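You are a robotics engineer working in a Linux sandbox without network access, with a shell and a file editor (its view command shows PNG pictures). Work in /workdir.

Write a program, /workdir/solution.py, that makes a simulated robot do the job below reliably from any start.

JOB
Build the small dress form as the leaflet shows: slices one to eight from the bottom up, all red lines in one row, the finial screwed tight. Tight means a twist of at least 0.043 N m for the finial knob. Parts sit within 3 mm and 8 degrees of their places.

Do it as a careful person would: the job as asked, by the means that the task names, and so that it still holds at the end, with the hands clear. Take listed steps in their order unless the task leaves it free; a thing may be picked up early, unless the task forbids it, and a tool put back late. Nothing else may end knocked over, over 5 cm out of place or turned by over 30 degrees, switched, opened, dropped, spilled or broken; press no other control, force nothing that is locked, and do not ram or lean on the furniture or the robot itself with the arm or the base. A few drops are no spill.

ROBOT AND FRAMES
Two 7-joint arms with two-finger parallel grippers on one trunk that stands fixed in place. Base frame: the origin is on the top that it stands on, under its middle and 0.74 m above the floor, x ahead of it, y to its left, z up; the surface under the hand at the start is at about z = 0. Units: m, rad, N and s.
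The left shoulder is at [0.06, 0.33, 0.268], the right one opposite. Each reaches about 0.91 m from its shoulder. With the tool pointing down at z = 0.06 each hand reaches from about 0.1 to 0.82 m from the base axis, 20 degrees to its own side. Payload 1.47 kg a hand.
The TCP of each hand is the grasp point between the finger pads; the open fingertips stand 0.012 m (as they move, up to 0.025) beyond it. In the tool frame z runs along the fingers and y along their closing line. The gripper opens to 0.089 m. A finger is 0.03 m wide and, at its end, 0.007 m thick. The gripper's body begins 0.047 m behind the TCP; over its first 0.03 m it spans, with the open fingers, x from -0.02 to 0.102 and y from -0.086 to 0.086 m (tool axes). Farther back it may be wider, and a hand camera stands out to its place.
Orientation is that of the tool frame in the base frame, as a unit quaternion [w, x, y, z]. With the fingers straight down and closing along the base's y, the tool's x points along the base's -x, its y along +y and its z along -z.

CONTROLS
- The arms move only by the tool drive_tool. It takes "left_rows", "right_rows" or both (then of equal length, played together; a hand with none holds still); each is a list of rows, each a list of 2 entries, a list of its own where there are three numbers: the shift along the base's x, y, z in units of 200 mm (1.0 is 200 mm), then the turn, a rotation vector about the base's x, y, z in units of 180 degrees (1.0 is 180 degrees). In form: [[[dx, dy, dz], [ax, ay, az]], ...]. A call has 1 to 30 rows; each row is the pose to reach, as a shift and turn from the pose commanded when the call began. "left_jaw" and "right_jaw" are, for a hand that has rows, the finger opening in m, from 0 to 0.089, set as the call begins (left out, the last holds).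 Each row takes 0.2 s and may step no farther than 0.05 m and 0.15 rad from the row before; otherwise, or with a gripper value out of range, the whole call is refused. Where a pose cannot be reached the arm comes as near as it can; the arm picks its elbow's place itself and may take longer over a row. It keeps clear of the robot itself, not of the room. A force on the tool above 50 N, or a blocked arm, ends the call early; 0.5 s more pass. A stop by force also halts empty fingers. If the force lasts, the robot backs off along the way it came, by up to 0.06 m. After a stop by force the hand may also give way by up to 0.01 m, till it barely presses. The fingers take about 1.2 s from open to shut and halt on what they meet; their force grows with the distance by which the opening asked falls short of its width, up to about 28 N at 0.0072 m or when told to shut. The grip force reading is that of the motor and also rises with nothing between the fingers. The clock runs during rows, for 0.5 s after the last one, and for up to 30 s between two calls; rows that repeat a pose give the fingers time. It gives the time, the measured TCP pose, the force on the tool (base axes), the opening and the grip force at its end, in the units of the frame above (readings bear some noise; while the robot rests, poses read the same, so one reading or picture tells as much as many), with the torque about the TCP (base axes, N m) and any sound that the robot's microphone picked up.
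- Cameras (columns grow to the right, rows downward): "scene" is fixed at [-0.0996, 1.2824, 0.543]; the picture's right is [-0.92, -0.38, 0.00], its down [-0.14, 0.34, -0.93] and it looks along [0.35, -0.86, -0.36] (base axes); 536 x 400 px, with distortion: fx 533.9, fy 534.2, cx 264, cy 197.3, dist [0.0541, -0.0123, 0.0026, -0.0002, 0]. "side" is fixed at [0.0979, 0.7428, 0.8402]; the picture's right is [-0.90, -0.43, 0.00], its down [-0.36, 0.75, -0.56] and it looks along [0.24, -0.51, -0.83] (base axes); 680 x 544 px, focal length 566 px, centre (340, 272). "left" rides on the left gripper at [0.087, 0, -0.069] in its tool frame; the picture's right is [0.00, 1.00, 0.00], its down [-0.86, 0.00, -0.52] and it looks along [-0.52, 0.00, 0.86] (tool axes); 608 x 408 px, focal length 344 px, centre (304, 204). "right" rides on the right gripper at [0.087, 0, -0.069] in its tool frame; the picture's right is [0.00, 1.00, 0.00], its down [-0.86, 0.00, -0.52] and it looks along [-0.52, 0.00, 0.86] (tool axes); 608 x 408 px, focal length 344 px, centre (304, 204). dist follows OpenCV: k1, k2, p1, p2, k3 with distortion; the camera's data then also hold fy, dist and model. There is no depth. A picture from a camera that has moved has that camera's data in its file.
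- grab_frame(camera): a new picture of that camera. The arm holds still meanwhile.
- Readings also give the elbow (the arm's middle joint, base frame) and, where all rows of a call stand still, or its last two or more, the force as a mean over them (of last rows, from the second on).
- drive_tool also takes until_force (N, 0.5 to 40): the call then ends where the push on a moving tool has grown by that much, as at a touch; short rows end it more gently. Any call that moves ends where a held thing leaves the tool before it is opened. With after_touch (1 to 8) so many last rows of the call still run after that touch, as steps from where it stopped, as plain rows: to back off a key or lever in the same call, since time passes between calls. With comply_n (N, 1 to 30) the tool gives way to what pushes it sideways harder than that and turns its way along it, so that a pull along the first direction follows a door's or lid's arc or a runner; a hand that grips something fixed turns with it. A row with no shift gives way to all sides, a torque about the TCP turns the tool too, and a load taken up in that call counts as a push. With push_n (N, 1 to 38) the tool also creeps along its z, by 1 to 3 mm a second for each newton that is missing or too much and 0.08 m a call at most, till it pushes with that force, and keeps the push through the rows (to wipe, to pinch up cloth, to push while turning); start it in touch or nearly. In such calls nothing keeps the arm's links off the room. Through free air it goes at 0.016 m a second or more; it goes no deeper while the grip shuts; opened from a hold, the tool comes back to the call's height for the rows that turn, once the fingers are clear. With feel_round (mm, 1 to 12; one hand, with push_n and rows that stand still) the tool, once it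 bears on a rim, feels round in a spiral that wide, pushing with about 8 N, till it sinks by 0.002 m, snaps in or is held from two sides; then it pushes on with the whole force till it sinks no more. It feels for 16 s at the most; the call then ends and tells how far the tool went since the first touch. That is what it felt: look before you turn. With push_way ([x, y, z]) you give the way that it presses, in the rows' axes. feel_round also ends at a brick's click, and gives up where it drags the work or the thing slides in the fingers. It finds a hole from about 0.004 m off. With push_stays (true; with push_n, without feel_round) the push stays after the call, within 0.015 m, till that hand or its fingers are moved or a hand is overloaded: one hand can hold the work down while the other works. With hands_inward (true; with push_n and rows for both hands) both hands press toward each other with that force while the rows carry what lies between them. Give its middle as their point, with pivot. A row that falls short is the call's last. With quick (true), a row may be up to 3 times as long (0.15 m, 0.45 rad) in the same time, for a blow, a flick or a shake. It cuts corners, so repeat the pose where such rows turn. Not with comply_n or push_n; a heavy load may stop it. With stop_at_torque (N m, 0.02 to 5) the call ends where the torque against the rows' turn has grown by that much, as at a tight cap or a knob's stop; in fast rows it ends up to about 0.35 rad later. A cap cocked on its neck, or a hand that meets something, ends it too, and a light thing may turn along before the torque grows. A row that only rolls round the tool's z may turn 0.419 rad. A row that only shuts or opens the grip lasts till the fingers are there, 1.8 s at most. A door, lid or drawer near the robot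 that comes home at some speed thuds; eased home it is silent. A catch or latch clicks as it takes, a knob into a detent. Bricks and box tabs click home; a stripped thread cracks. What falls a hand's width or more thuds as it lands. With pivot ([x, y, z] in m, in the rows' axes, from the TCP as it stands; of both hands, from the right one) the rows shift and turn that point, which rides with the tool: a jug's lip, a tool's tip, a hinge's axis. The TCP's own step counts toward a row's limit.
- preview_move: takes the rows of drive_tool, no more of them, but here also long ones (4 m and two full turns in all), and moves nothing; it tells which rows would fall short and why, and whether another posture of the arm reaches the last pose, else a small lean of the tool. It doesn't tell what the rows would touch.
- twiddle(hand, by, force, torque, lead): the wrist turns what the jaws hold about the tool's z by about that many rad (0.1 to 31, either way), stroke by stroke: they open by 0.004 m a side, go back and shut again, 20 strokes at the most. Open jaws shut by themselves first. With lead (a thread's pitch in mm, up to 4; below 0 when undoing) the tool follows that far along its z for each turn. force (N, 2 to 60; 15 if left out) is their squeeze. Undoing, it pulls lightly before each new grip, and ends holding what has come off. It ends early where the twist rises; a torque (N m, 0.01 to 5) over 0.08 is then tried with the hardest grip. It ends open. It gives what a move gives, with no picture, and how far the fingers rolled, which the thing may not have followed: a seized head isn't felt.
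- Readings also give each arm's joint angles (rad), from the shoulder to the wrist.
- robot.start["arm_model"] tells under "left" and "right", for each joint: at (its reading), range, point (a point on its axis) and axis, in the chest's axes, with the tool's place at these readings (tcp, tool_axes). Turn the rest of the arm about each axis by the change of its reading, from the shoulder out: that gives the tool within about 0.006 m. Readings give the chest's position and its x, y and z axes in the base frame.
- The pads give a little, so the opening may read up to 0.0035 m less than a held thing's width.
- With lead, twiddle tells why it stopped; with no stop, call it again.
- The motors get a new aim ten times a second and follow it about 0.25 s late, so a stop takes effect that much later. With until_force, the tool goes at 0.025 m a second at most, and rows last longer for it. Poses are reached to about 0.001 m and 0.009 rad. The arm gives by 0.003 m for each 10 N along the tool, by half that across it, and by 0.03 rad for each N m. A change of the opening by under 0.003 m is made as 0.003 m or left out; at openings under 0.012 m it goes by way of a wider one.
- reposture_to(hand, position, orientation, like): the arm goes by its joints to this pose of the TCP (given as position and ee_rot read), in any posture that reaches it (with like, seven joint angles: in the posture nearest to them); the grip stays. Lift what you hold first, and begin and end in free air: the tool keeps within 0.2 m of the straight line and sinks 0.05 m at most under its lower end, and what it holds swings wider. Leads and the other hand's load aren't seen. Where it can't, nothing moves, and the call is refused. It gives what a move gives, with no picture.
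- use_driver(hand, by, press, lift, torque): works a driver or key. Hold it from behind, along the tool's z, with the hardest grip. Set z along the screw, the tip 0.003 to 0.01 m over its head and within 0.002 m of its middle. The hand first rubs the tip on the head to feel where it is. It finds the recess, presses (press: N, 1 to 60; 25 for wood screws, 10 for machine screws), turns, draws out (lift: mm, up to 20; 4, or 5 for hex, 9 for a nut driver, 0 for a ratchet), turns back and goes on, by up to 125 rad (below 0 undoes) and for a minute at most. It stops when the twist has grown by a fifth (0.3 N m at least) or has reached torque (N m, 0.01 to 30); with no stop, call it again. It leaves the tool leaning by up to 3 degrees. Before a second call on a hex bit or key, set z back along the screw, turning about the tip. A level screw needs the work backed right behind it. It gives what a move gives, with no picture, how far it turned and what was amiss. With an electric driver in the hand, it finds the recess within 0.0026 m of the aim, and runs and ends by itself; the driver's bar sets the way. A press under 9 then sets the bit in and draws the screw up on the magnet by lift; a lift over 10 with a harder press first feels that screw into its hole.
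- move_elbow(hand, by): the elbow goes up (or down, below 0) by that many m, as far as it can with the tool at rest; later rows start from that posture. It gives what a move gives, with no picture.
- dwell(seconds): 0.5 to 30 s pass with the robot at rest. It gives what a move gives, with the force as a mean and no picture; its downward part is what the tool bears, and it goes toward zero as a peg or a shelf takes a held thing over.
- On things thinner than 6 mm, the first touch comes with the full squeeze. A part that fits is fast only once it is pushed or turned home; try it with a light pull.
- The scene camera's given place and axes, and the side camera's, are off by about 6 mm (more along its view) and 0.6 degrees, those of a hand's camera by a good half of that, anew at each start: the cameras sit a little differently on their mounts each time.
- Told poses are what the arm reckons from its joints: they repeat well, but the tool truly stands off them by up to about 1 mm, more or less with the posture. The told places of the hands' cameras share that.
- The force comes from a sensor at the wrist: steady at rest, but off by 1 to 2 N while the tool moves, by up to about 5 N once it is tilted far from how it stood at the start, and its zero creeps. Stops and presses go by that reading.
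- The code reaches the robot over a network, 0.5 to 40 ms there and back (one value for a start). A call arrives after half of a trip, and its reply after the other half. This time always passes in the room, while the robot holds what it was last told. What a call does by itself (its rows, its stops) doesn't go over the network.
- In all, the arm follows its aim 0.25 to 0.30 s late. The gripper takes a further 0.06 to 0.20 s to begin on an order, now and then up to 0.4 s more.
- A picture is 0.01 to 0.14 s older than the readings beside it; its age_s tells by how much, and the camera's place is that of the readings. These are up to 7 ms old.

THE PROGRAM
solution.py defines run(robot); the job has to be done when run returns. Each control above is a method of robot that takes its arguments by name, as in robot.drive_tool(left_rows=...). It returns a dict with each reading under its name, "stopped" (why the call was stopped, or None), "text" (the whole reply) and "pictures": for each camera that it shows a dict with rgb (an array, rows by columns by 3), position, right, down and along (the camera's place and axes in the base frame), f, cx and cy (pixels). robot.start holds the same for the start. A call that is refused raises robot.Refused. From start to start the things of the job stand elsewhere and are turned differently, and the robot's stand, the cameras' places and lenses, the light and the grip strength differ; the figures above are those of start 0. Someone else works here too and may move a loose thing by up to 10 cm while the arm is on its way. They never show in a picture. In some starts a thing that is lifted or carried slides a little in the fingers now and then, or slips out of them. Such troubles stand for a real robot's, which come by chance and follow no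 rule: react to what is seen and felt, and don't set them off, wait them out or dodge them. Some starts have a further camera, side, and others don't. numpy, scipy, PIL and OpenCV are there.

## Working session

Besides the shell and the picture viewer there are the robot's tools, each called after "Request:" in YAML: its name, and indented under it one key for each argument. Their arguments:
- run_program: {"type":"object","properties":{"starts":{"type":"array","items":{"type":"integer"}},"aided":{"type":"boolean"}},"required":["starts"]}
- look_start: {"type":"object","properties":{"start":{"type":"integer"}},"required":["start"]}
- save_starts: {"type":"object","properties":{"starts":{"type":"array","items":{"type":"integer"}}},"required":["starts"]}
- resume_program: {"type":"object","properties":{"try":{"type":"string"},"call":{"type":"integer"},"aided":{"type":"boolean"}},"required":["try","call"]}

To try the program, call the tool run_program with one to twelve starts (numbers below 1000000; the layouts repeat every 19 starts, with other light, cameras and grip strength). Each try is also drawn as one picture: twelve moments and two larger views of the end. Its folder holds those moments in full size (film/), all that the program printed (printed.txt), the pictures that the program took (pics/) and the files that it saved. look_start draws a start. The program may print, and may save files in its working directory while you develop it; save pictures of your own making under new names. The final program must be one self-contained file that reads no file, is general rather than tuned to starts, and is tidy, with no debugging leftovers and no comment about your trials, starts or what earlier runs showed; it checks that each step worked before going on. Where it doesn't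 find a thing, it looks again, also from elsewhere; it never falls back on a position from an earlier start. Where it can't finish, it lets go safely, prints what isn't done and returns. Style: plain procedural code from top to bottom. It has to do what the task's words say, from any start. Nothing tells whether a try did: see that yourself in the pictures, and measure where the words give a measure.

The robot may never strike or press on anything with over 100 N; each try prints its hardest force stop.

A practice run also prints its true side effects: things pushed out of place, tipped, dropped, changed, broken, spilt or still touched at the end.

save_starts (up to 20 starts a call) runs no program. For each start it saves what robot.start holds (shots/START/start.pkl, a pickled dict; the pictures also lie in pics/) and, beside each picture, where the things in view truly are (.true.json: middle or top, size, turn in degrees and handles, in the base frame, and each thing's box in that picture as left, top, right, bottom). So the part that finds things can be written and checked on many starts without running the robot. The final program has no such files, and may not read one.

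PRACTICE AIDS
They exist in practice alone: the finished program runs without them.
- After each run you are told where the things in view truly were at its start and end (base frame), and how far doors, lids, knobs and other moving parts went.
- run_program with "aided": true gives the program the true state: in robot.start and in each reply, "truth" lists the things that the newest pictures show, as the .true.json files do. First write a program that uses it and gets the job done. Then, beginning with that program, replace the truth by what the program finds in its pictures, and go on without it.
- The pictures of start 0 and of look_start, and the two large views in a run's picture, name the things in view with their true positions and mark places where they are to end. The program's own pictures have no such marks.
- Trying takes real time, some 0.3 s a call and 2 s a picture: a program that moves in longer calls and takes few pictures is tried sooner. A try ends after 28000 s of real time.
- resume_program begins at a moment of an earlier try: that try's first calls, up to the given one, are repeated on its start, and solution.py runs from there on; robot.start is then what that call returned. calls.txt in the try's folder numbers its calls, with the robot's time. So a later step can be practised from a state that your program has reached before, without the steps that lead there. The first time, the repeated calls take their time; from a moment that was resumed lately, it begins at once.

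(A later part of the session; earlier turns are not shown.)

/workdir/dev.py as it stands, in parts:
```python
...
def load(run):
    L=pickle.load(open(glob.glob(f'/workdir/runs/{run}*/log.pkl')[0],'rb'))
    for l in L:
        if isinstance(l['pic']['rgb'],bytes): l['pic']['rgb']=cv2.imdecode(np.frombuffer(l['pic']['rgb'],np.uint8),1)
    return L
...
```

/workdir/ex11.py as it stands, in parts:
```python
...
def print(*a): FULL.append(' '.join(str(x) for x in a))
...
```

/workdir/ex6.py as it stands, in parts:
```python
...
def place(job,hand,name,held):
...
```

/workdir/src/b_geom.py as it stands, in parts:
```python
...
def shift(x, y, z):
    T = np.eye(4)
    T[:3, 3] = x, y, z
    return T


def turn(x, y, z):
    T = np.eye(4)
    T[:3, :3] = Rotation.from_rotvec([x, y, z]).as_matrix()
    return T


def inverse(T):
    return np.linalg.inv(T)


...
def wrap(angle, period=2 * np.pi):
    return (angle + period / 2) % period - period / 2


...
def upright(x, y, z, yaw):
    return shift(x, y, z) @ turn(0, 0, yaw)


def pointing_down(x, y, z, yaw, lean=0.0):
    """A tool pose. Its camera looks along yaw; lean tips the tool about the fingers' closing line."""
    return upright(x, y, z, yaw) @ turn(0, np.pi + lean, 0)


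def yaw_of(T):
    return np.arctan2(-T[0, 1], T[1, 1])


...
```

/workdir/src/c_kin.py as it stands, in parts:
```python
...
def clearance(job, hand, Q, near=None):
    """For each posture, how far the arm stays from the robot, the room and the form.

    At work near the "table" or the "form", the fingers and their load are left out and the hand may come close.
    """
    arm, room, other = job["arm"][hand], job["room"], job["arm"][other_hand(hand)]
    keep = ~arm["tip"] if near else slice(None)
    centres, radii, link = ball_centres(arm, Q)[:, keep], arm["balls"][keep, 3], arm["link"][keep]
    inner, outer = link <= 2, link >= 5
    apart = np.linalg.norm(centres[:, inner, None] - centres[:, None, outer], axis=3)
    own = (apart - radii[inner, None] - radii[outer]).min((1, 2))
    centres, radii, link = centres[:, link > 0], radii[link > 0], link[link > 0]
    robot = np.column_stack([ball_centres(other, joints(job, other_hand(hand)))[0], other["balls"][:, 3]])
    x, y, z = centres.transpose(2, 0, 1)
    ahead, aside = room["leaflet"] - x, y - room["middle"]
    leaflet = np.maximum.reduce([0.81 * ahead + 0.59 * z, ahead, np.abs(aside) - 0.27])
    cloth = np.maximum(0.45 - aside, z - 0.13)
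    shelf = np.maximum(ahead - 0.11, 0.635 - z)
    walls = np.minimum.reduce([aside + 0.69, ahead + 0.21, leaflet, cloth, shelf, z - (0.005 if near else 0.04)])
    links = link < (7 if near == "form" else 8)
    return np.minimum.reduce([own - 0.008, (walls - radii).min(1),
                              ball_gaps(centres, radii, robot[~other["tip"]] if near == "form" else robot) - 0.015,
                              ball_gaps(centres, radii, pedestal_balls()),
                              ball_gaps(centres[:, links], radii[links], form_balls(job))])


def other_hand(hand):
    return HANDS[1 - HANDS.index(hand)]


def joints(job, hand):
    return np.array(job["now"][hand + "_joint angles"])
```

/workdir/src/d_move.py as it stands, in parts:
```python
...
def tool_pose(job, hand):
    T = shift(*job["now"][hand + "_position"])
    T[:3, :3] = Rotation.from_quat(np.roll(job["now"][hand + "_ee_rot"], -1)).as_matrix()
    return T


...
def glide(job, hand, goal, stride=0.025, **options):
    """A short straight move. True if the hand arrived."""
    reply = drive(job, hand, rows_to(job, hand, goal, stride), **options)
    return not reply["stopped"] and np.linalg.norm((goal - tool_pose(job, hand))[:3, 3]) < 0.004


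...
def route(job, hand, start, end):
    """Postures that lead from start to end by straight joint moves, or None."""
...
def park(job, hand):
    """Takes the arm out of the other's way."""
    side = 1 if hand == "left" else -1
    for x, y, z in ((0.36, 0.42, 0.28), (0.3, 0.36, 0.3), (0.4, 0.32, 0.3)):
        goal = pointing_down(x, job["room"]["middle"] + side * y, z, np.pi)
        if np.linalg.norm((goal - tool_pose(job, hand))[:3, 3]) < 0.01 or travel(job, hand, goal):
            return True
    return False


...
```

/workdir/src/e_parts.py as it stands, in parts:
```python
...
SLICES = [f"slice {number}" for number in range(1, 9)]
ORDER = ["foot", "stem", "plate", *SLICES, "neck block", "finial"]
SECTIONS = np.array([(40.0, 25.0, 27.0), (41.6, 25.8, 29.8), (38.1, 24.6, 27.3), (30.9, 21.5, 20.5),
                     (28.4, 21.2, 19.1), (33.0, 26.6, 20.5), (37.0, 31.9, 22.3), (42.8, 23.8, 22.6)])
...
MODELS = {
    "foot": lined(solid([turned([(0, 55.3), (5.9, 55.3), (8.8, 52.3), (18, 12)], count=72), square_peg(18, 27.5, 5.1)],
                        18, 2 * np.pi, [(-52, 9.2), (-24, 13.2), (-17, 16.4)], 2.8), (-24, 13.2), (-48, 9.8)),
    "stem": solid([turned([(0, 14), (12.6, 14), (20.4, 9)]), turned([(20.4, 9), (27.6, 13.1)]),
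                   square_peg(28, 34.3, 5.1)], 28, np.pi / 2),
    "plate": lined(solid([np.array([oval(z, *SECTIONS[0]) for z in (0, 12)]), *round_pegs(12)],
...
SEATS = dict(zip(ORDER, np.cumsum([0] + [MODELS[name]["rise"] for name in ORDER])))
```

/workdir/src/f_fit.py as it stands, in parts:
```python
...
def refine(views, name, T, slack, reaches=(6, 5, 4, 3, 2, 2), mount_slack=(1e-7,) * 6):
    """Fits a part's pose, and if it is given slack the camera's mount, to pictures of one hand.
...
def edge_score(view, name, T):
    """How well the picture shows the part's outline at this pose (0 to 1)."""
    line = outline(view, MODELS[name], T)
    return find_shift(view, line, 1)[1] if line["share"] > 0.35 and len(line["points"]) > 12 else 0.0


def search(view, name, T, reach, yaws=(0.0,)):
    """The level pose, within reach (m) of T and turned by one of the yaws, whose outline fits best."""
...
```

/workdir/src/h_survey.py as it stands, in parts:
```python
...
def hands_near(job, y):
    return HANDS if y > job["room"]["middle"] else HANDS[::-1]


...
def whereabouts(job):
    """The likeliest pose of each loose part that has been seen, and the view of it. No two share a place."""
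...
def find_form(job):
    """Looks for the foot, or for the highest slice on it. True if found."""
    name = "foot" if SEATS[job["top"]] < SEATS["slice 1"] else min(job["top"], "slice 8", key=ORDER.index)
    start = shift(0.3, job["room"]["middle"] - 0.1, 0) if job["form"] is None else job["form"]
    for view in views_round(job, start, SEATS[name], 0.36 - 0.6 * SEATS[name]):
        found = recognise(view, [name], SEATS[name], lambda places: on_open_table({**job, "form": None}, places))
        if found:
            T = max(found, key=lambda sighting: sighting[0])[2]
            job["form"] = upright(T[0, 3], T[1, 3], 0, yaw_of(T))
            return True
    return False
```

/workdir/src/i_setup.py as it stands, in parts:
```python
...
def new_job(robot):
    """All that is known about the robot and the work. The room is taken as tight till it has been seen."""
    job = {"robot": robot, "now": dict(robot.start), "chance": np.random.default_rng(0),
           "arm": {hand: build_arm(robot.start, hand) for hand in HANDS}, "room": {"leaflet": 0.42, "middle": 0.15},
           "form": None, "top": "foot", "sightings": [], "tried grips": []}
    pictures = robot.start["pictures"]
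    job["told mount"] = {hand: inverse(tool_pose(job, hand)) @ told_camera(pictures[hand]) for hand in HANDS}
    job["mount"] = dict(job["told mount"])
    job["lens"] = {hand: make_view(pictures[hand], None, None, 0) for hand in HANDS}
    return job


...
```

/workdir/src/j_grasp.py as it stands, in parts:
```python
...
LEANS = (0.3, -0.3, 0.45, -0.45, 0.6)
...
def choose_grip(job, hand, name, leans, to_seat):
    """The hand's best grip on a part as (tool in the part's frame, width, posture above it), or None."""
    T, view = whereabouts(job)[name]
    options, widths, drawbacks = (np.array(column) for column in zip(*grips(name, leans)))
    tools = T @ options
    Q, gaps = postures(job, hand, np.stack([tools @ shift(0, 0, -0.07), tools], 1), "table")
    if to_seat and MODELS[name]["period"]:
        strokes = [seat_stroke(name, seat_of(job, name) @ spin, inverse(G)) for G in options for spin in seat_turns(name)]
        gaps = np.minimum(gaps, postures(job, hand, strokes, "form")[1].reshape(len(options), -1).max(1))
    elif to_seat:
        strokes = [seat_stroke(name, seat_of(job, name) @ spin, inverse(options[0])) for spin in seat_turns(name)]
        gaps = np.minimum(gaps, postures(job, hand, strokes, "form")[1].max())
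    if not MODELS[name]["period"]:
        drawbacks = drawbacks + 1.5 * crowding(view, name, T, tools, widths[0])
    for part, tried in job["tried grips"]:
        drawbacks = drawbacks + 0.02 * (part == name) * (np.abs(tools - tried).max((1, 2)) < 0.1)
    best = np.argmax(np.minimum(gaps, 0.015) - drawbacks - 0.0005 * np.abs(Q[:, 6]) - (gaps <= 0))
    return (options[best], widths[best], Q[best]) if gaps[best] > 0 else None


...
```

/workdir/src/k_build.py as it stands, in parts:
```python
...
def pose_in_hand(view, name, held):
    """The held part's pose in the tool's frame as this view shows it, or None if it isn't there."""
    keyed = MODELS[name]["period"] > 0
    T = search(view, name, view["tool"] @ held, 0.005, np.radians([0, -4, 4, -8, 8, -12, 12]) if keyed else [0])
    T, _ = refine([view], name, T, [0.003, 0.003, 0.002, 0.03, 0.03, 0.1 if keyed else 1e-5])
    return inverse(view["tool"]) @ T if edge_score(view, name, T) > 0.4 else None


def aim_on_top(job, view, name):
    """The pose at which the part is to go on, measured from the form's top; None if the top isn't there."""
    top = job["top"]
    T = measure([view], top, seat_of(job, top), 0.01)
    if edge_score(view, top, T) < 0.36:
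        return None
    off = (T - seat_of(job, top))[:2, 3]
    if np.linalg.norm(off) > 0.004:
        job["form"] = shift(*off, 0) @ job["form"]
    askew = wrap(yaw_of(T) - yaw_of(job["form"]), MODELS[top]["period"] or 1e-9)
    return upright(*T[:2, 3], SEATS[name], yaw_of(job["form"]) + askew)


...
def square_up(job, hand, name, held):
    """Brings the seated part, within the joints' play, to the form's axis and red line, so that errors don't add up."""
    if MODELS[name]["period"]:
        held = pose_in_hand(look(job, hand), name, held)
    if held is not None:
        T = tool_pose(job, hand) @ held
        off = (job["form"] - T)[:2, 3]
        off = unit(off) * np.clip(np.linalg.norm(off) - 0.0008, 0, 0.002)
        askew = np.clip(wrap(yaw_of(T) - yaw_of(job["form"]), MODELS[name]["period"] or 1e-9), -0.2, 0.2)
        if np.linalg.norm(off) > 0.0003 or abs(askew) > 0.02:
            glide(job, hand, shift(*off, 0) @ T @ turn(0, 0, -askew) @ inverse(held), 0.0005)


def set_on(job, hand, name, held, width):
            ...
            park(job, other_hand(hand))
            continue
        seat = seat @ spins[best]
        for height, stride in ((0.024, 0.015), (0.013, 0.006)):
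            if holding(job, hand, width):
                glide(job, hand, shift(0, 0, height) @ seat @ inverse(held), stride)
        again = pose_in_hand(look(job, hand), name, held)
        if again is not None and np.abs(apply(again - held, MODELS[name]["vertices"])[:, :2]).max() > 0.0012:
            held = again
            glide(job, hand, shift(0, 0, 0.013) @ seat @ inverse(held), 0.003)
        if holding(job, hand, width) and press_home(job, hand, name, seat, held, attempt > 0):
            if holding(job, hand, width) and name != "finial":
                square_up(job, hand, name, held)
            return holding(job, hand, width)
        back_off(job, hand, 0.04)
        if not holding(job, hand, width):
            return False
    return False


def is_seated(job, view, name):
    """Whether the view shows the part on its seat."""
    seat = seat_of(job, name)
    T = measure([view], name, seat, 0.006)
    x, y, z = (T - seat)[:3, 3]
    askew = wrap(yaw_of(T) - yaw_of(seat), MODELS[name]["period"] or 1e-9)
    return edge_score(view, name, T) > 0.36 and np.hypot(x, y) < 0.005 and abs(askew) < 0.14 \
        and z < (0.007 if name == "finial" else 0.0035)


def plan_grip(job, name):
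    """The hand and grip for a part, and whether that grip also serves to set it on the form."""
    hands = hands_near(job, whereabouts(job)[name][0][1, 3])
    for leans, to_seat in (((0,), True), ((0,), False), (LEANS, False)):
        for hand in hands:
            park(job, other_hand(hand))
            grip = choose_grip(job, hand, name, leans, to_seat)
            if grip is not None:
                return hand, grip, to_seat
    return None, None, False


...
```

```bash
cd /workdir; cp -r src old/src_021; python3 - <<'E'
import re
def sub(f,a,b):
    s=open('src/'+f).read(); assert s.count(a)==1,(f,a,s.count(a)); open('src/'+f,'w').write(s.replace(a,b))
sub('c_kin.py',"centres[:, link > 0], radii[link > 0], link[link > 0]","centres[:, link > 1], radii[link > 1], link[link > 1]")
sub('c_kin.py',"aside + 0.69,","aside + 0.675,")
sub('d_move.py','goal = pointing_down(x, job["room"]["middle"] + side * y, z, np.pi)','goal = pointing_down(x, np.clip(job["room"]["middle"] + side * y, -0.55, 0.58), z, np.pi)')
sub('i_setup.py','"middle": 0.15}','"middle": 0.225}')
sub('h_survey.py','shift(0.3, job["room"]["middle"] - 0.1, 0)','shift(0.3, 0.06, 0)')
sub('j_grasp.py','''    best = np.argmax(np.minimum(gaps, 0.015) - drawbacks - 0.0005 * np.abs(Q[:, 6]) - (gaps <= 0))
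    return (options[best], widths[best], Q[best]) if gaps[best] > 0 else None
''','''    merit = np.minimum(gaps, 0.015) - drawbacks - 0.0005 * np.abs(Q[:, 6]) - (gaps <= 0)
    for best in np.argsort(-merit)[:3]:
        if gaps[best] > 0 and route(job, hand, joints(job, hand), Q[best]):
            return options[best], widths[best], Q[best]
    return None
''')
sub('k_build.py','''    hands = hands_near(job, whereabouts(job)[name][0][1, 3])
    for leans, to_seat in (((0,), True), ((0,), False), (LEANS, False)):
        for hand in hands:
            park(job, other_hand(hand))
            grip = choose_grip(job, hand, name, leans, to_seat)
            if grip is not None:
                return hand, grip, to_seat
''','''    place = whereabouts(job)[name][0][:3, 3]
    ways = [(hand, leans, to_seat) for leans, to_seat in (((0,), True), ((0,), False), (LEANS, False))
            for hand in hands_near(job, place[1])]
    tried = [way for part, where, way in job["tried ways"] if part == name and np.linalg.norm(where - place) < 0.05]
    for hand, leans, to_seat in sorted(ways, key=lambda way: tried.count(way) // 2):
        park(job, other_hand(hand))
        grip = choose_grip(job, hand, name, leans, to_seat)
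        if grip is not None:
            job["tried ways"].append((name, place, (hand, leans, to_seat)))
            return hand, grip, to_seat
''')
sub('i_setup.py','"tried grips": []}','"tried grips": [], "tried ways": []}')
sub('k_build.py','''    keyed = MODELS[name]["period"] > 0
    T = search(view, name, view["tool"] @ held, 0.005, np.radians([0, -4, 4, -8, 8, -12, 12]) if keyed else [0])
    T, _ = refine([view], name, T, [0.003, 0.003, 0.002, 0.03, 0.03, 0.1 if keyed else 1e-5])
''','''    T = search(view, name, view["tool"] @ held, 0.005, np.radians([0, -4, 4, -8, 8, -12, 12]) if name in LINED else [0])
    T, _ = refine([view], name, T, [0.003, 0.003, 0.002, 0.03, 0.03, 0.1 if name in LINED else 1e-5])
''')
sub('k_build.py','''def aim_on_top(job''','''def askew(job, name, T):
    """How far a part's red line is turned from the foot's."""
    return wrap(yaw_of(T) - yaw_of(job["form"])) if name in LINED else 0.0


def aim_on_top(job''')
sub('k_build.py','''    askew = wrap(yaw_of(T) - yaw_of(job["form"]), MODELS[top]["period"] or 1e-9)
    return upright(*T[:2, 3], SEATS[name], yaw_of(job["form"]) + askew)''','''    return upright(*T[:2, 3], SEATS[name], yaw_of(job["form"]) + askew(job, top, T))''')
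sub('k_build.py','''        askew = np.clip(wrap(yaw_of(T) - yaw_of(job["form"]), MODELS[name]["period"] or 1e-9), -0.2, 0.2)
        if np.linalg.norm(off) > 0.0003 or abs(askew) > 0.02:
            glide(job, hand, shift(*off, 0) @ T @ turn(0, 0, -askew) @ inverse(held), 0.0005)''','''        back = np.clip(-askew(job, name, T), -0.2, 0.2)
        if np.linalg.norm(off) > 0.0003 or abs(back) > 0.02:
            glide(job, hand, shift(*off, 0) @ T @ turn(0, 0, back) @ inverse(held), 0.0005)''')
sub('k_build.py','''    askew = wrap(yaw_of(T) - yaw_of(seat), MODELS[name]["period"] or 1e-9)
    return edge_score(view, name, T) > 0.36 and np.hypot(x, y) < 0.005 and abs(askew) < 0.14 \\''','''    return edge_score(view, name, T) > 0.36 and np.hypot(x, y) < 0.005 and abs(askew(job, name, T)) < 0.14 \\''')
sub('k_build.py','''            held = again
            glide(job, hand, shift(0, 0, 0.013) @ seat @ inverse(held), 0.003)
''','''            held = again
        for _ in range(2):
            hover = shift(0, 0, 0.013) @ seat @ inverse(held)
            if np.linalg.norm((hover - tool_pose(job, hand))[:2, 3]) > 0.0004:
                glide(job, hand, hover, 0.003)
''')
sub('e_parts.py','''SECTIONS = np.array''','''LINED = ["foot", "plate", *SLICES]
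SECTIONS = np.array''')
E
python3 mk.py ex11.py; cat runs/021_start56/printed.txt | head; python3 -c "
import json;print(json.load(open('shots/0/pics/000_side.true.json'))[:2] if isinstance(json.load(open('shots/0/pics/000_side.true.json')),list) else str(json.load(open('shots/0/pics/000_side.true.json')))[:900])"
```

```text
#254 t330 set_on right slice 7 -> False
The dress form is built and its finial is tight. t603 calls 358 cpu 15 lower 13 left tool 1 travel fails 1 leant 0 staged 1
{'time_s': 0.0, 'things': [{'name': 'dress form foot', 'centre': [0.338, 0.162, 0.015], 'size': [0.11, 0.11, 0.03], 'yaw': 110.0, 'tilt': 0, 'foot_top_z': [0.0, 0.03], 'box': [330, 215, 390, 264]}, {'name': 'turned stem', 'centre': [0.237, 0.002, 0.024], 'size': [0.028, 0.028, 0.036], 'yaw': -93.0, 'tilt': 0, 'foot_top_z': [0.006, 0.042], 'box': [435, 182, 450, 203]}, {'name': 'oval plate', 'centre': [0.222, 0.323, 0.016], 'size': [0.08, 0.052, 0.02], 'yaw': -90.0, 'tilt': 0, 'foot_top_z': [0.006, 0.026], 'box': [366, 309, 402, 354]}, {'name': 'thigh slice', 'centre': [0.325, -0.001, 0.019], 'size': [0.084, 0.056, 0.026], 'yaw': -89.0, 'tilt': 0, 'foot_top_z': [0.006, 0.032], 'box': [386, 161, 417, 196]}, {'name': 'hip slice', 'centre': [0.395, 0.447, 0.019], 'size': [0.084, 0.056, 0.026], 'yaw': -97.0, 'tilt': 0, 'foot_top_z': [0.006, 0.032], 'box': [234, 328, 277, 375]}, {'name': 'high
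```

Request:
run_program:
  starts: [58,59,61,62,64,65,67,68,70,71,73,74]

```text
start 58: the program ran to its end; ended at 646 s after 380 calls; force stops 0; side effects: none; picture: runs/022_start58/film.png
truly, at the start (base frame, m): dress form foot middle [0.283, -0.095, 0.015], turned -95.0 degrees; turned stem middle [0.262, -0.252, 0.024], turned -98.0 degrees; oval plate middle [0.272, 0.073, 0.016], turned -90.0 degrees; thigh slice middle [0.349, -0.263, 0.019], turned -94.0 degrees; hip slice middle [0.445, 0.197, 0.019], turned -97.0 degrees; high hip slice middle [0.419, -0.38, 0.019], turned 68.0 degrees; waist slice middle [0.356, 0.073, 0.019], turned -93.0 degrees; midriff slice middle [0.328, -0.386, 0.019], turned -92.0 degrees; bust slice middle [0.136, 0.175, 0.013], turned 75.0 degrees; chest slice middle [0.428, -0.274, 0.019], turned -96.0 degrees; shoulder slice middle [0.335, 0.17, 0.019], turned 158.0 degrees; neck block middle [0.414, 0.09, 0.018], turned 126.0 degrees; finial knob middle [0.276, -0.352, 0.017], turned 174.0 degrees; stem tray middle [0.339, -0.325, 0.005], turned -98.0 degrees; dress form leaflet middle [0.616, -0.065, 0.133], turned -89.0 degrees; slice tray middle [0.357, 0.135, 0.005], turned -90.0 degrees
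truly, at the end (base frame, m): dress form foot middle [0.283, -0.095, 0.015], turned -95.0 degrees; turned stem middle [0.284, -0.095, 0.036], turned -95.0 degrees; oval plate middle [0.285, -0.095, 0.056], turned -94.0 degrees; thigh slice middle [0.286, -0.096, 0.071], turned -94.0 degrees; hip slice middle [0.287, -0.096, 0.089], turned -94.0 degrees; high hip slice middle [0.286, -0.095, 0.107], turned -95.0 degrees; waist slice middle [0.284, -0.095, 0.124], turned -95.0 degrees; midriff slice middle [0.282, -0.095, 0.142], turned -95.0 degrees; bust slice middle [0.281, -0.096, 0.16], turned -95.0 degrees; chest slice middle [0.281, -0.096, 0.178], turned -95.0 degrees; shoulder slice middle [0.284, -0.096, 0.196], turned -97.0 degrees; neck block middle [0.285, -0.096, 0.213], turned 85.0 degrees; finial knob middle [0.285, -0.096, 0.228], turned 167.0 degrees; yellow t-shirt middle [0.341, 0.457, 0.032], its own corners (two of the hem, then the upper outer ends) [[0.337, 0.536, 0.001], [0.345, 0.464, 0.001], [0.243, 0.408, 0.001], [0.418, 0.512, 0.001]], the middle of its top edge [0.318, 0.373, 0.005], 20% lying open; slice tray middle [0.357, 0.135, 0.005], turned -90.0 degrees; stem tray middle [0.339, -0.325, 0.005], turned -98.0 degrees
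#222 t290 press_home right slice 5 -> False
#251 t329 press_home right slice 6 -> False
#281 t365 press_home right slice 7 -> False
The dress form is built and its finial is tight. t646 calls 380 cpu 16 lower 16 left tool 0 travel fails 0 leant 0 staged 0

start 59: the program ran to its end; ended at 720 s after 441 calls; force stops 0; side effects: none; picture: runs/022_start59/film.png
truly, at the start (base frame, m): dress form foot middle [0.378, 0.206, 0.015], turned 119.0 degrees; turned stem middle [0.162, 0.05, 0.018], turned 171.0 degrees; oval plate middle [0.272, 0.373, 0.016], turned -90.0 degrees; thigh slice middle [0.359, 0.047, 0.019], turned -86.0 degrees; hip slice middle [0.445, 0.497, 0.019], turned -97.0 degrees; high hip slice middle [0.384, -0.078, 0.019], turned 143.0 degrees; waist slice middle [0.356, 0.373, 0.019], turned -93.0 degrees; midriff slice middle [0.275, -0.002, 0.019], turned 127.0 degrees; bust slice middle [0.153, 0.46, 0.013], turned 119.0 degrees; chest slice middle [0.438, 0.047, 0.019], turned -88.0 degrees; shoulder slice middle [0.346, 0.508, 0.019], turned 95.0 degrees; neck block middle [0.458, 0.398, 0.018], turned -50.0 degrees; finial knob middle [0.311, -0.129, 0.017], turned 114.0 degrees; slice tray middle [0.357, 0.435, 0.005], turned -90.0 degrees; dress form leaflet middle [0.622, 0.242, 0.133], turned -90.0 degrees; stem tray middle [0.357, -0.015, 0.005], turned -90.0 degrees
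truly, at the end (base frame, m): dress form foot middle [0.378, 0.206, 0.015], turned 119.0 degrees; turned stem middle [0.378, 0.207, 0.036], turned 120.0 degrees; oval plate middle [0.377, 0.206, 0.056], turned 120.0 degrees; thigh slice middle [0.376, 0.206, 0.071], turned 120.0 degrees; hip slice middle [0.376, 0.206, 0.089], turned 119.0 degrees; high hip slice middle [0.377, 0.206, 0.107], turned 120.0 degrees; waist slice middle [0.378, 0.207, 0.124], turned 120.0 degrees; midriff slice middle [0.38, 0.208, 0.142], turned 120.0 degrees; bust slice middle [0.381, 0.209, 0.16], turned 120.0 degrees; chest slice middle [0.381, 0.209, 0.178], turned 120.0 degrees; shoulder slice middle [0.378, 0.207, 0.196], turned 118.0 degrees; neck block middle [0.377, 0.207, 0.213], turned -151.0 degrees; finial knob middle [0.377, 0.207, 0.228], turned 171.0 degrees; yellow t-shirt middle [0.341, 0.757, 0.032], its own corners (two of the hem, then the upper outer ends) [[0.337, 0.836, 0.001], [0.345, 0.764, 0.001], [0.243, 0.708, 0.001], [0.418, 0.812, 0.001]], the middle of its top edge [0.318, 0.673, 0.005], 20% lying open; slice tray middle [0.357, 0.435, 0.005], turned -90.0 degrees; stem tray middle [0.357, -0.015, 0.005], turned -90.0 degrees
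#211 t273 press_home right slice 5 -> False
#297 in hand none slice 8
#299 t384 set_on left slice 8 -> False
The dress form is built and its finial is tight. t720 calls 441 cpu 18 lower 23 left tool 1 travel fails 0 leant 0 staged 2

start 61: the program ran to its end; ended at 648 s after 384 calls; force stops 0; side effects: none; picture: runs/022_start61/film.png
truly, at the start (base frame, m): dress form foot middle [0.278, 0.213, 0.015], turned -135.0 degrees; turned stem middle [0.157, 0.067, 0.018], turned 121.0 degrees; oval plate middle [0.272, 0.373, 0.016], turned -90.0 degrees; thigh slice middle [0.359, 0.047, 0.019], turned -86.0 degrees; hip slice middle [0.445, 0.497, 0.019], turned -97.0 degrees; high hip slice middle [0.444, -0.077, 0.019], turned -81.0 degrees; waist slice middle [0.361, 0.345, 0.019], turned -105.0 degrees; midriff slice middle [0.32, -0.057, 0.019], turned 121.0 degrees; bust slice middle [0.161, 0.482, 0.013], turned -59.0 degrees; chest slice middle [0.438, 0.047, 0.019], turned -88.0 degrees; shoulder slice middle [0.356, 0.497, 0.019], turned -82.0 degrees; neck block middle [0.425, 0.366, 0.018], turned 154.0 degrees; finial knob middle [0.218, -0.162, 0.011], turned 57.0 degrees; dress form leaflet middle [0.619, 0.255, 0.133], turned -93.0 degrees; slice tray middle [0.357, 0.435, 0.005], turned -90.0 degrees; stem tray middle [0.357, -0.015, 0.005], turned -90.0 degrees
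truly, at the end (base frame, m): dress form foot middle [0.278, 0.213, 0.015], turned -135.0 degrees; turned stem middle [0.278, 0.213, 0.036], turned 135.0 degrees; oval plate middle [0.279, 0.212, 0.056], turned -135.0 degrees; thigh slice middle [0.28, 0.212, 0.071], turned -135.0 degrees; hip slice middle [0.28, 0.212, 0.089], turned -135.0 degrees; high hip slice middle [0.28, 0.212, 0.107], turned -135.0 degrees; waist slice middle [0.278, 0.214, 0.124], turned -135.0 degrees; midriff slice middle [0.277, 0.215, 0.142], turned -135.0 degrees; bust slice middle [0.276, 0.216, 0.16], turned -135.0 degrees; chest slice middle [0.276, 0.217, 0.178], turned -135.0 degrees; shoulder slice middle [0.279, 0.214, 0.196], turned -137.0 degrees; neck block middle [0.28, 0.213, 0.213], turned 134.0 degrees; finial knob middle [0.28, 0.213, 0.228], turned 70.0 degrees; yellow t-shirt middle [0.341, 0.757, 0.032], its own corners (two of the hem, then the upper outer ends) [[0.336, 0.836, 0.001], [0.345, 0.764, 0.001], [0.243, 0.708, 0.001], [0.418, 0.812, 0.001]], the middle of its top edge [0.318, 0.673, 0.005], 20% lying open; slice tray middle [0.357, 0.435, 0.005], turned -90.0 degrees; stem tray middle [0.357, -0.015, 0.005], turned -90.0 degrees
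#141 t184 press_home left slice 2 -> False
#251 t324 press_home left slice 6 -> False
#303 t390 press_home left slice 8 -> False
The dress form is built and its finial is tight. t648 calls 384 cpu 16 lower 16 left tool 0 travel fails 0 leant 0 staged 1

start 62: the program ran to its end; ended at 679 s after 414 calls; force stops 0; side effects: none; picture: runs/022_start62/film.png
truly, at the start (base frame, m): dress form foot middle [0.292, 0.007, 0.015], turned -67.0 degrees; turned stem middle [0.259, -0.157, 0.024], turned -28.0 degrees; oval plate middle [0.272, 0.173, 0.016], turned -90.0 degrees; thigh slice middle [0.368, -0.158, 0.019], turned -85.0 degrees; hip slice middle [0.456, 0.191, 0.019], turned 97.0 degrees; high hip slice middle [0.457, -0.28, 0.019], turned -80.0 degrees; waist slice middle [0.356, 0.173, 0.019], turned -93.0 degrees; midriff slice middle [0.361, -0.263, 0.019], turned 84.0 degrees; bust slice middle [0.285, 0.311, 0.019], turned -49.0 degrees; chest slice middle [0.447, -0.156, 0.019], turned -87.0 degrees; shoulder slice middle [0.168, 0.271, 0.013], turned -80.0 degrees; neck block middle [0.37, 0.306, 0.018], turned -95.0 degrees; finial knob middle [0.271, -0.232, 0.017], turned 135.0 degrees; dress form leaflet middle [0.62, 0.007, 0.133], turned -89.0 degrees; stem tray middle [0.368, -0.22, 0.005], turned -89.0 degrees; slice tray middle [0.357, 0.235, 0.005], turned -90.0 degrees
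truly, at the end (base frame, m): dress form foot middle [0.293, 0.007, 0.015], turned -67.0 degrees; turned stem middle [0.293, 0.008, 0.036], turned 24.0 degrees; oval plate middle [0.294, 0.008, 0.056], turned -66.0 degrees; thigh slice middle [0.294, 0.009, 0.071], turned -66.0 degrees; hip slice middle [0.295, 0.009, 0.089], turned -66.0 degrees; high hip slice middle [0.295, 0.009, 0.107], turned -66.0 degrees; waist slice middle [0.293, 0.008, 0.124], turned -66.0 degrees; midriff slice middle [0.291, 0.007, 0.142], turned -67.0 degrees; bust slice middle [0.289, 0.006, 0.16], turned -67.0 degrees; chest slice middle [0.289, 0.006, 0.178], turned -67.0 degrees; shoulder slice middle [0.292, 0.008, 0.196], turned -69.0 degrees; neck block middle [0.293, 0.009, 0.213], turned 113.0 degrees; finial knob middle [0.293, 0.009, 0.228], turned 154.0 degrees; yellow t-shirt middle [0.341, 0.557, 0.032], its own corners (two of the hem, then the upper outer ends) [[0.337, 0.636, 0.001], [0.345, 0.564, 0.001], [0.243, 0.508, 0.001], [0.418, 0.612, 0.001]], the middle of its top edge [0.318, 0.473, 0.005], 20% lying open; slice tray middle [0.357, 0.235, 0.005], turned -90.0 degrees; stem tray middle [0.368, -0.22, 0.005], turned -89.0 degrees
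#144 t180 pick left slice 2 -> None
The dress form is built and its finial is tight. t679 calls 414 cpu 17 lower 25 left tool 0 travel fails 0 leant 0 staged 1

start 64: the program ran to its end; ended at 642 s after 392 calls; force stops 0; side effects: none; picture: runs/022_start64/film.png
truly, at the start (base frame, m): dress form foot middle [0.214, 0.01, 0.015], turned 139.0 degrees; turned stem middle [0.083, -0.145, 0.018], turned 108.0 degrees; oval plate middle [0.172, 0.173, 0.016], turned -90.0 degrees; thigh slice middle [0.263, -0.159, 0.019], turned -82.0 degrees; hip slice middle [0.345, 0.297, 0.019], turned -97.0 degrees; high hip slice middle [0.172, -0.288, 0.019], turned 80.0 degrees; waist slice middle [0.256, 0.173, 0.019], turned -93.0 degrees; midriff slice middle [0.338, -0.372, 0.013], turned 153.0 degrees; bust slice middle [0.059, 0.212, 0.013], turned -79.0 degrees; chest slice middle [0.334, -0.13, 0.019], turned 93.0 degrees; shoulder slice middle [0.215, 0.295, 0.019], turned -99.0 degrees; neck block middle [0.322, 0.149, 0.018], turned 180.0 degrees; finial knob middle [0.182, -0.213, 0.017], turned -71.0 degrees; dress form leaflet middle [0.52, 0.003, 0.133], turned -90.0 degrees; stem tray middle [0.265, -0.221, 0.005], turned -86.0 degrees; slice tray middle [0.257, 0.235, 0.005], turned -90.0 degrees
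truly, at the end (base frame, m): dress form foot middle [0.214, 0.01, 0.015], turned 139.0 degrees; turned stem middle [0.214, 0.01, 0.036], turned 139.0 degrees; oval plate middle [0.214, 0.009, 0.056], turned 139.0 degrees; thigh slice middle [0.213, 0.008, 0.071], turned 139.0 degrees; hip slice middle [0.214, 0.008, 0.089], turned 140.0 degrees; high hip slice middle [0.214, 0.009, 0.107], turned 140.0 degrees; waist slice middle [0.215, 0.011, 0.124], turned 141.0 degrees; midriff slice middle [0.217, 0.013, 0.142], turned 141.0 degrees; bust slice middle [0.219, 0.014, 0.16], turned 141.0 degrees; chest slice middle [0.219, 0.014, 0.178], turned 139.0 degrees; shoulder slice middle [0.217, 0.011, 0.196], turned 138.0 degrees; neck block middle [0.216, 0.01, 0.213], turned 138.0 degrees; finial knob middle [0.216, 0.01, 0.228], turned -25.0 degrees; stem tray middle [0.265, -0.221, 0.005], turned -86.0 degrees; slice tray middle [0.257, 0.235, 0.005], turned -90.0 degrees
The dress form is built and its finial is tight. t642 calls 392 cpu 17 lower 20 left tool 0 travel fails 0 leant 0 staged 2

start 65: the program ran to its end; ended at 631 s after 368 calls; force stops 0; side effects: none; picture: runs/022_start65/film.png
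truly, at the start (base frame, m): dress form foot middle [0.364, -0.036, 0.015], turned -110.0 degrees; turned stem middle [0.16, -0.137, 0.018], turned -117.0 degrees; oval plate middle [0.271, 0.122, 0.016], turned -88.0 degrees; thigh slice middle [0.359, -0.203, 0.019], turned -86.0 degrees; hip slice middle [0.439, 0.253, 0.019], turned -95.0 degrees; high hip slice middle [0.444, -0.327, 0.019], turned -81.0 degrees; waist slice middle [0.356, 0.126, 0.019], turned -91.0 degrees; midriff slice middle [0.354, -0.327, 0.019], turned -84.0 degrees; bust slice middle [0.26, 0.247, 0.019], turned -97.0 degrees; chest slice middle [0.457, -0.182, 0.019], turned 95.0 degrees; shoulder slice middle [0.35, 0.25, 0.019], turned -80.0 degrees; neck block middle [0.466, 0.156, 0.018], turned 28.0 degrees; finial knob middle [0.462, -0.41, 0.011], turned 10.0 degrees; dress form leaflet middle [0.63, -0.044, 0.133], turned -89.0 degrees; stem tray middle [0.357, -0.265, 0.005], turned -90.0 degrees; slice tray middle [0.354, 0.188, 0.005], turned -88.0 degrees
truly, at the end (base frame, m): dress form foot middle [0.423, -0.032, 0.015], turned -111.0 degrees; turned stem middle [0.423, -0.031, 0.036], turned -111.0 degrees; oval plate middle [0.424, -0.032, 0.056], turned -111.0 degrees; thigh slice middle [0.425, -0.032, 0.071], turned -111.0 degrees; hip slice middle [0.426, -0.033, 0.089], turned -111.0 degrees; high hip slice middle [0.425, -0.032, 0.107], turned -111.0 degrees; waist slice middle [0.423, -0.032, 0.124], turned -111.0 degrees; midriff slice middle [0.42, -0.031, 0.142], turned -111.0 degrees; bust slice middle [0.418, -0.031, 0.16], turned -111.0 degrees; chest slice middle [0.419, -0.03, 0.178], turned -111.0 degrees; shoulder slice middle [0.422, -0.031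, 0.196], turned -112.0 degrees; neck block middle [0.423, -0.032, 0.213], turned -21.0 degrees; finial knob middle [0.423, -0.032, 0.228], turned 110.0 degrees; yellow t-shirt middle [0.341, 0.507, 0.032], its own corners (two of the hem, then the upper outer ends) [[0.337, 0.586, 0.001], [0.345, 0.514, 0.001], [0.243, 0.458, 0.001], [0.418, 0.562, 0.001]], the middle of its top edge [0.318, 0.423, 0.005], 20% lying open; slice tray middle [0.354, 0.188, 0.005], turned -88.0 degrees; stem tray middle [0.357, -0.265, 0.005], turned -90.0 degrees
#15 t25 calibrate left -> False
#156 t214 press_home left slice 2 -> False
The dress form is built and its finial is tight. t631 calls 368 cpu 16 lower 13 left tool 0 travel fails 0 leant 0 staged 0

start 67: the program ran to its end; ended at 568 s after 440 calls; force stops 0; side effects: none; picture: runs/022_start67/film.png
truly, at the start (base frame, m): dress form foot middle [0.388, 0.009, 0.015], turned -155.0 degrees; turned stem middle [0.142, -0.106, 0.018], turned -132.0 degrees; oval plate middle [0.272, 0.173, 0.016], turned -90.0 degrees; thigh slice middle [0.359, -0.153, 0.019], turned -86.0 degrees; hip slice middle [0.445, 0.297, 0.019], turned -97.0 degrees; high hip slice middle [0.444, -0.277, 0.019], turned -81.0 degrees; waist slice middle [0.356, 0.173, 0.019], turned -93.0 degrees; midriff slice middle [0.267, -0.267, 0.019], turned -15.0 degrees; bust slice middle [0.12, 0.216, 0.013], turned -103.0 degrees; chest slice middle [0.438, -0.153, 0.019], turned -88.0 degrees; shoulder slice middle [0.306, 0.279, 0.019], turned -148.0 degrees; neck block middle [0.41, 0.165, 0.018], turned 20.0 degrees; finial knob middle [0.233, -0.367, 0.011], turned 163.0 degrees; dress form leaflet middle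 [0.618, 0.026, 0.133], turned -86.0 degrees; slice tray middle [0.357, 0.235, 0.005], turned -90.0 degrees; stem tray middle [0.357, -0.215, 0.005], turned -90.0 degrees
truly, at the end (base frame, m): dress form foot middle [0.388, 0.009, 0.015], turned -155.0 degrees; turned stem middle [0.388, 0.009, 0.036], turned -155.0 degrees; oval plate middle [0.389, 0.008, 0.056], turned -155.0 degrees; thigh slice middle [0.389, 0.007, 0.071], turned -154.0 degrees; hip slice middle [0.39, 0.007, 0.089], turned -154.0 degrees; high hip slice middle [0.39, 0.007, 0.107], turned -154.0 degrees; waist slice middle [0.389, 0.009, 0.124], turned -154.0 degrees; midriff slice middle [0.388, 0.011, 0.142], turned -154.0 degrees; bust slice middle [0.388, 0.013, 0.16], turned -154.0 degrees; chest slice middle [0.389, 0.012, 0.178], turned -154.0 degrees; shoulder slice middle [0.39, 0.009, 0.196], turned -154.0 degrees; neck block middle [0.391, 0.009, 0.213], turned -63.0 degrees; finial knob middle [0.391, 0.009, 0.234], turned -113.0 degrees; yellow t-shirt middle [0.341, 0.557, 0.032], its own corners (two of the hem, then the upper outer ends) [[0.337, 0.636, 0.001], [0.345, 0.564, 0.001], [0.243, 0.508, 0.001], [0.418, 0.612, 0.001]], the middle of its top edge [0.318, 0.473, 0.005], 20% lying open; slice tray middle [0.357, 0.235, 0.005], turned -90.0 degrees; stem tray middle [0.357, -0.215, 0.005], turned -90.0 degrees
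#117 t153 pick right slice 1 -> None
#418 t539 steady right -> False
#426 t550 steady left -> False
#432 t558 steady right -> False
#440 t568 steady right -> False
#440 t568 tighten  -> False
Not done: the finial isn't known to be tight t568 calls 440 cpu 23 lower 32 left tool 0 travel fails 4 leant 0 staged 2

start 68: the program ran to its end; ended at 668 s after 412 calls; force stops 0; side effects: none; picture: runs/022_start68/film.png
truly, at the start (base frame, m): dress form foot middle [0.33, 0.102, 0.015], turned -100.0 degrees; turned stem middle [0.255, -0.055, 0.024], turned -90.0 degrees; oval plate middle [0.272, 0.273, 0.016], turned -90.0 degrees; thigh slice middle [0.34, -0.081, 0.019], turned -104.0 degrees; hip slice middle [0.445, 0.397, 0.019], turned -97.0 degrees; high hip slice middle [0.429, -0.179, 0.019], turned -81.0 degrees; waist slice middle [0.356, 0.273, 0.019], turned -93.0 degrees; midriff slice middle [0.338, -0.179, 0.019], turned -84.0 degrees; bust slice middle [0.183, 0.39, 0.013], turned -20.0 degrees; chest slice middle [0.423, -0.055, 0.019], turned -88.0 degrees; shoulder slice middle [0.356, 0.397, 0.019], turned -82.0 degrees; neck block middle [0.43, 0.279, 0.018], turned 66.0 degrees; finial knob middle [0.23, -0.165, 0.017], turned -117.0 degrees; stem tray middle [0.341, -0.117, 0.005], turned -90.0 degrees; dress form leaflet middle [0.618, 0.129, 0.133], turned -92.0 degrees; slice tray middle [0.357, 0.335, 0.005], turned -90.0 degrees
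truly, at the end (base frame, m): dress form foot middle [0.33, 0.102, 0.015], turned -100.0 degrees; turned stem middle [0.331, 0.102, 0.036], turned -99.0 degrees; oval plate middle [0.332, 0.102, 0.056], turned -99.0 degrees; thigh slice middle [0.333, 0.102, 0.071], turned -99.0 degrees; hip slice middle [0.334, 0.102, 0.089], turned -99.0 degrees; high hip slice middle [0.333, 0.102, 0.107], turned -99.0 degrees; waist slice middle [0.332, 0.102, 0.124], turned -98.0 degrees; midriff slice middle [0.329, 0.103, 0.142], turned -99.0 degrees; bust slice middle [0.327, 0.103, 0.16], turned -99.0 degrees; chest slice middle [0.327, 0.103, 0.178], turned -99.0 degrees; shoulder slice middle [0.331, 0.102, 0.196], turned -101.0 degrees; neck block middle [0.331, 0.102, 0.213], turned -9.0 degrees; finial knob middle [0.331, 0.102, 0.228], turned -70.0 degrees; yellow t-shirt middle [0.341, 0.657, 0.032], its own corners (two of the hem, then the upper outer ends) [[0.337, 0.736, 0.001], [0.345, 0.664, 0.001], [0.243, 0.608, 0.001], [0.418, 0.712, 0.001]], the middle of its top edge [0.318, 0.573, 0.005], 20% lying open; slice tray middle [0.357, 0.335, 0.005], turned -90.0 degrees; stem tray middle [0.341, -0.117, 0.005], turned -90.0 degrees
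#123 t148 pick right slice 1 -> None
#210 t256 press_home left slice 4 -> False
The dress form is built and its finial is tight. t668 calls 412 cpu 18 lower 21 left tool 0 travel fails 0 leant 0 staged 1

start 70: the program ran to its end; ended at 511 s after 403 calls; force stops 0; side effects: none; picture: runs/022_start70/film.png
truly, at the start (base frame, m): dress form foot middle [0.351, 0.014, 0.015], turned -15.0 degrees; turned stem middle [0.145, -0.104, 0.018], turned 161.0 degrees; oval plate middle [0.266, 0.173, 0.016], turned -88.0 degrees; thigh slice middle [0.376, -0.184, 0.019], turned -91.0 degrees; hip slice middle [0.436, 0.301, 0.019], turned -95.0 degrees; high hip slice middle [0.449, -0.283, 0.019], turned 161.0 degrees; waist slice middle [0.37, 0.166, 0.019], turned 170.0 degrees; midriff slice middle [0.343, -0.279, 0.019], turned 115.0 degrees; bust slice middle [0.184, 0.286, 0.013], turned 74.0 degrees; chest slice middle [0.455, -0.192, 0.019], turned -93.0 degrees; shoulder slice middle [0.347, 0.299, 0.019], turned -80.0 degrees; neck block middle [0.437, 0.178, 0.018], turned -89.0 degrees; finial knob middle [0.278, -0.232, 0.017], turned 123.0 degrees; dress form leaflet middle [0.626, 0.009, 0.133], turned -90.0 degrees; stem tray middle [0.368, -0.246, 0.005], turned -95.0 degrees; slice tray middle [0.35, 0.237, 0.005], turned -89.0 degrees
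truly, at the end (base frame, m): dress form foot middle [0.351, 0.014, 0.015], turned -15.0 degrees; turned stem middle [0.351, 0.014, 0.036], turned 164.0 degrees; oval plate middle [0.352, 0.015, 0.056], turned -16.0 degrees; thigh slice middle [0.352, 0.016, 0.071], turned -15.0 degrees; hip slice middle [0.352, 0.015, 0.089], turned -15.0 degrees; high hip slice middle [0.352, 0.014, 0.107], turned -15.0 degrees; waist slice middle [0.351, 0.012, 0.124], turned -16.0 degrees; midriff slice middle [0.351, 0.01, 0.142], turned -16.0 degrees; bust slice middle [0.35, 0.008, 0.16], turned -16.0 degrees; chest slice middle [0.35, 0.007, 0.178], turned -16.0 degrees; shoulder slice middle [0.352, 0.011, 0.196], turned -15.0 degrees; neck block middle [0.352, 0.012, 0.213], turned -105.0 degrees; finial knob middle [0.352, 0.012, 0.234], turned -163.0 degrees; yellow t-shirt middle [0.341, 0.557, 0.032], its own corners (two of the hem, then the upper outer ends) [[0.337, 0.636, 0.001], [0.345, 0.564, 0.001], [0.243, 0.508, 0.001], [0.418, 0.612, 0.001]], the middle of its top edge [0.318, 0.473, 0.005], 20% lying open; stem tray middle [0.368, -0.246, 0.005], turned -95.0 degrees; slice tray middle [0.35, 0.237, 0.005], turned -89.0 degrees
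#169 t219 pick right slice 3 -> None
#314 t404 press_home left slice 8 -> False
#370 t471 steady left -> False
#378 t481 steady left -> False
#393 t500 steady left -> False
#403 t511 steady left -> False
#403 t511 tighten  -> False
Not done: the finial isn't known to be tight t511 calls 403 cpu 23 lower 14 left tool 0 travel fails 4 leant 0 staged 1

start 71: the program ran to its end; ended at 726 s after 450 calls; force stops 1, the hardest at 50 N; side effects: none; picture: runs/022_start71/film.png
truly, at the start (base frame, m): dress form foot middle [0.254, 0.015, 0.015], turned 24.0 degrees; turned stem middle [0.054, -0.158, 0.018], turned -131.0 degrees; oval plate middle [0.172, 0.173, 0.016], turned -90.0 degrees; thigh slice middle [0.277, -0.164, 0.019], turned -89.0 degrees; hip slice middle [0.345, 0.297, 0.019], turned -97.0 degrees; high hip slice middle [0.357, -0.292, 0.019], turned -84.0 degrees; waist slice middle [0.242, 0.148, 0.019], turned -90.0 degrees; midriff slice middle [0.267, -0.288, 0.019], turned -87.0 degrees; bust slice middle [0.068, 0.197, 0.013], turned 18.0 degrees; chest slice middle [0.357, -0.168, 0.019], turned -91.0 degrees; shoulder slice middle [0.2, 0.29, 0.019], turned -142.0 degrees; neck block middle [0.315, 0.182, 0.018], turned 114.0 degrees; finial knob middle [0.168, -0.203, 0.017], turned -51.0 degrees; dress form leaflet middle [0.529, -0.001, 0.133], turned -89.0 degrees; stem tray middle [0.273, -0.226, 0.005], turned -93.0 degrees; slice tray middle [0.257, 0.235, 0.005], turned -90.0 degrees
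truly, at the end (base frame, m): dress form foot middle [0.254, 0.015, 0.015], turned 24.0 degrees; turned stem middle [0.254, 0.015, 0.036], turned -157.0 degrees; oval plate middle [0.254, 0.016, 0.056], turned 24.0 degrees; thigh slice middle [0.254, 0.016, 0.071], turned 24.0 degrees; hip slice middle [0.255, 0.016, 0.089], turned 24.0 degrees; high hip slice middle [0.255, 0.016, 0.107], turned 24.0 degrees; waist slice middle [0.257, 0.014, 0.124], turned 24.0 degrees; midriff slice middle [0.258, 0.012, 0.142], turned 25.0 degrees; bust slice middle [0.259, 0.01, 0.16], turned 24.0 degrees; chest slice middle [0.259, 0.011, 0.178], turned 22.0 degrees; shoulder slice middle [0.258, 0.014, 0.196], turned 20.0 degrees; neck block middle [0.258, 0.015, 0.213], turned 23.0 degrees; finial knob middle [0.258, 0.015, 0.228], turned -60.0 degrees; stem tray middle [0.273, -0.226, 0.005], turned -93.0 degrees; slice tray middle [0.257, 0.235, 0.005], turned -90.0 degrees
#142 t176 pick right slice 1 -> None
#223 t282 press_home left slice 4 -> False
#295 t386 press_home left slice 6 -> False
The dress form is built and its finial is tight. t726 calls 450 cpu 18 lower 28 left tool 1 travel fails 2 leant 2 staged 2

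start 73: the program ran to its end; ended at 667 s after 397 calls; force stops 0; side effects: none; picture: runs/022_start73/film.png
truly, at the start (base frame, m): dress form foot middle [0.316, 0.217, 0.015], turned -69.0 degrees; turned stem middle [0.127, 0.042, 0.018], turned 119.0 degrees; oval plate middle [0.272, 0.373, 0.016], turned -90.0 degrees; thigh slice middle [0.359, 0.047, 0.019], turned -86.0 degrees; hip slice middle [0.445, 0.497, 0.019], turned -97.0 degrees; high hip slice middle [0.265, -0.068, 0.019], turned -40.0 degrees; waist slice middle [0.356, 0.373, 0.019], turned -93.0 degrees; midriff slice middle [0.354, -0.077, 0.019], turned -84.0 degrees; bust slice middle [0.146, 0.455, 0.013], turned 78.0 degrees; chest slice middle [0.45, -0.012, 0.019], turned 119.0 degrees; shoulder slice middle [0.356, 0.497, 0.019], turned -82.0 degrees; neck block middle [0.443, 0.373, 0.018], turned -90.0 degrees; finial knob middle [0.326, -0.159, 0.011], turned -170.0 degrees; slice tray middle [0.357, 0.435, 0.005], turned -90.0 degrees; dress form leaflet middle [0.617, 0.224, 0.133], turned -91.0 degrees; stem tray middle [0.357, -0.015, 0.005], turned -90.0 degrees
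truly, at the end (base frame, m): dress form foot middle [0.316, 0.217, 0.015], turned -69.0 degrees; turned stem middle [0.317, 0.217, 0.036], turned 110.0 degrees; oval plate middle [0.317, 0.217, 0.056], turned -70.0 degrees; thigh slice middle [0.318, 0.217, 0.071], turned -70.0 degrees; hip slice middle [0.318, 0.217, 0.089], turned -70.0 degrees; high hip slice middle [0.318, 0.216, 0.107], turned -70.0 degrees; waist slice middle [0.316, 0.215, 0.124], turned -70.0 degrees; midriff slice middle [0.314, 0.214, 0.142], turned -70.0 degrees; bust slice middle [0.312, 0.214, 0.16], turned -70.0 degrees; chest slice middle [0.312, 0.215, 0.178], turned -70.0 degrees; shoulder slice middle [0.316, 0.216, 0.196], turned -72.0 degrees; neck block middle [0.317, 0.216, 0.213], turned -160.0 degrees; finial knob middle [0.317, 0.216, 0.228], turned -177.0 degrees; yellow t-shirt middle [0.341, 0.757, 0.032], its own corners (two of the hem, then the upper outer ends) [[0.336, 0.836, 0.001], [0.345, 0.764, 0.001], [0.243, 0.708, 0.001], [0.418, 0.812, 0.001]], the middle of its top edge [0.318, 0.673, 0.005], 20% lying open; slice tray middle [0.357, 0.435, 0.005], turned -90.0 degrees; stem tray middle [0.357, -0.015, 0.005], turned -90.0 degrees
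#157 t201 press_home left slice 2 -> False
#306 t391 set_on left slice 8 -> False
The dress form is built and its finial is tight. t667 calls 397 cpu 19 lower 14 left tool 1 travel fails 1 leant 0 staged 1

start 74: the program ran to its end; ended at 671 s after 417 calls; force stops 0; side effects: none; picture: runs/022_start74/film.png
truly, at the start (base frame, m): dress form foot middle [0.333, 0.169, 0.015], turned 106.0 degrees; turned stem middle [0.201, -0.003, 0.024], turned -89.0 degrees; oval plate middle [0.222, 0.323, 0.016], turned -90.0 degrees; thigh slice middle [0.284, -0.01, 0.019], turned 2.0 degrees; hip slice middle [0.395, 0.447, 0.019], turned -97.0 degrees; high hip slice middle [0.339, -0.15, 0.019], turned 104.0 degrees; waist slice middle [0.31, 0.295, 0.019], turned -108.0 degrees; midriff slice middle [0.208, -0.149, 0.019], turned 59.0 degrees; bust slice middle [0.106, 0.464, 0.013], turned -31.0 degrees; chest slice middle [0.368, -0.002, 0.019], turned -87.0 degrees; shoulder slice middle [0.307, 0.463, 0.019], turned -87.0 degrees; neck block middle [0.399, 0.341, 0.018], turned 7.0 degrees; finial knob middle [0.2, -0.066, 0.017], turned 149.0 degrees; dress form leaflet middle [0.566, 0.169, 0.133], turned -90.0 degrees; slice tray middle [0.307, 0.385, 0.005], turned -90.0 degrees; stem tray middle [0.288, -0.065, 0.005], turned -89.0 degrees
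truly, at the end (base frame, m): dress form foot middle [0.333, 0.169, 0.015], turned 106.0 degrees; turned stem middle [0.333, 0.168, 0.036], turned -72.0 degrees; oval plate middle [0.332, 0.168, 0.056], turned 108.0 degrees; thigh slice middle [0.331, 0.168, 0.071], turned 108.0 degrees; hip slice middle [0.331, 0.168, 0.089], turned 108.0 degrees; high hip slice middle [0.332, 0.168, 0.107], turned 108.0 degrees; waist slice middle [0.334, 0.169, 0.124], turned 108.0 degrees; midriff slice middle [0.336, 0.17, 0.142], turned 108.0 degrees; bust slice middle [0.338, 0.171, 0.16], turned 108.0 degrees; chest slice middle [0.338, 0.171, 0.178], turned 108.0 degrees; shoulder slice middle [0.335, 0.169, 0.196], turned 106.0 degrees; neck block middle [0.334, 0.169, 0.213], turned -73.0 degrees; finial knob middle [0.334, 0.169, 0.228], turned 135.0 degrees; yellow t-shirt middle [0.291, 0.707, 0.032], its own corners (two of the hem, then the upper outer ends) [[0.287, 0.786, 0.001], [0.295, 0.714, 0.001], [0.193, 0.658, 0.001], [0.368, 0.762, 0.001]], the middle of its top edge [0.268, 0.623, 0.005], 20% lying open; slice tray middle [0.307, 0.385, 0.005], turned -90.0 degrees; stem tray middle [0.288, -0.065, 0.005], turned -89.0 degrees
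#240 t294 pick left slice 6 -> None
The dress form is built and its finial is tight. t671 calls 417 cpu 19 lower 22 left tool 1 travel fails 0 leant 0 staged 2
```

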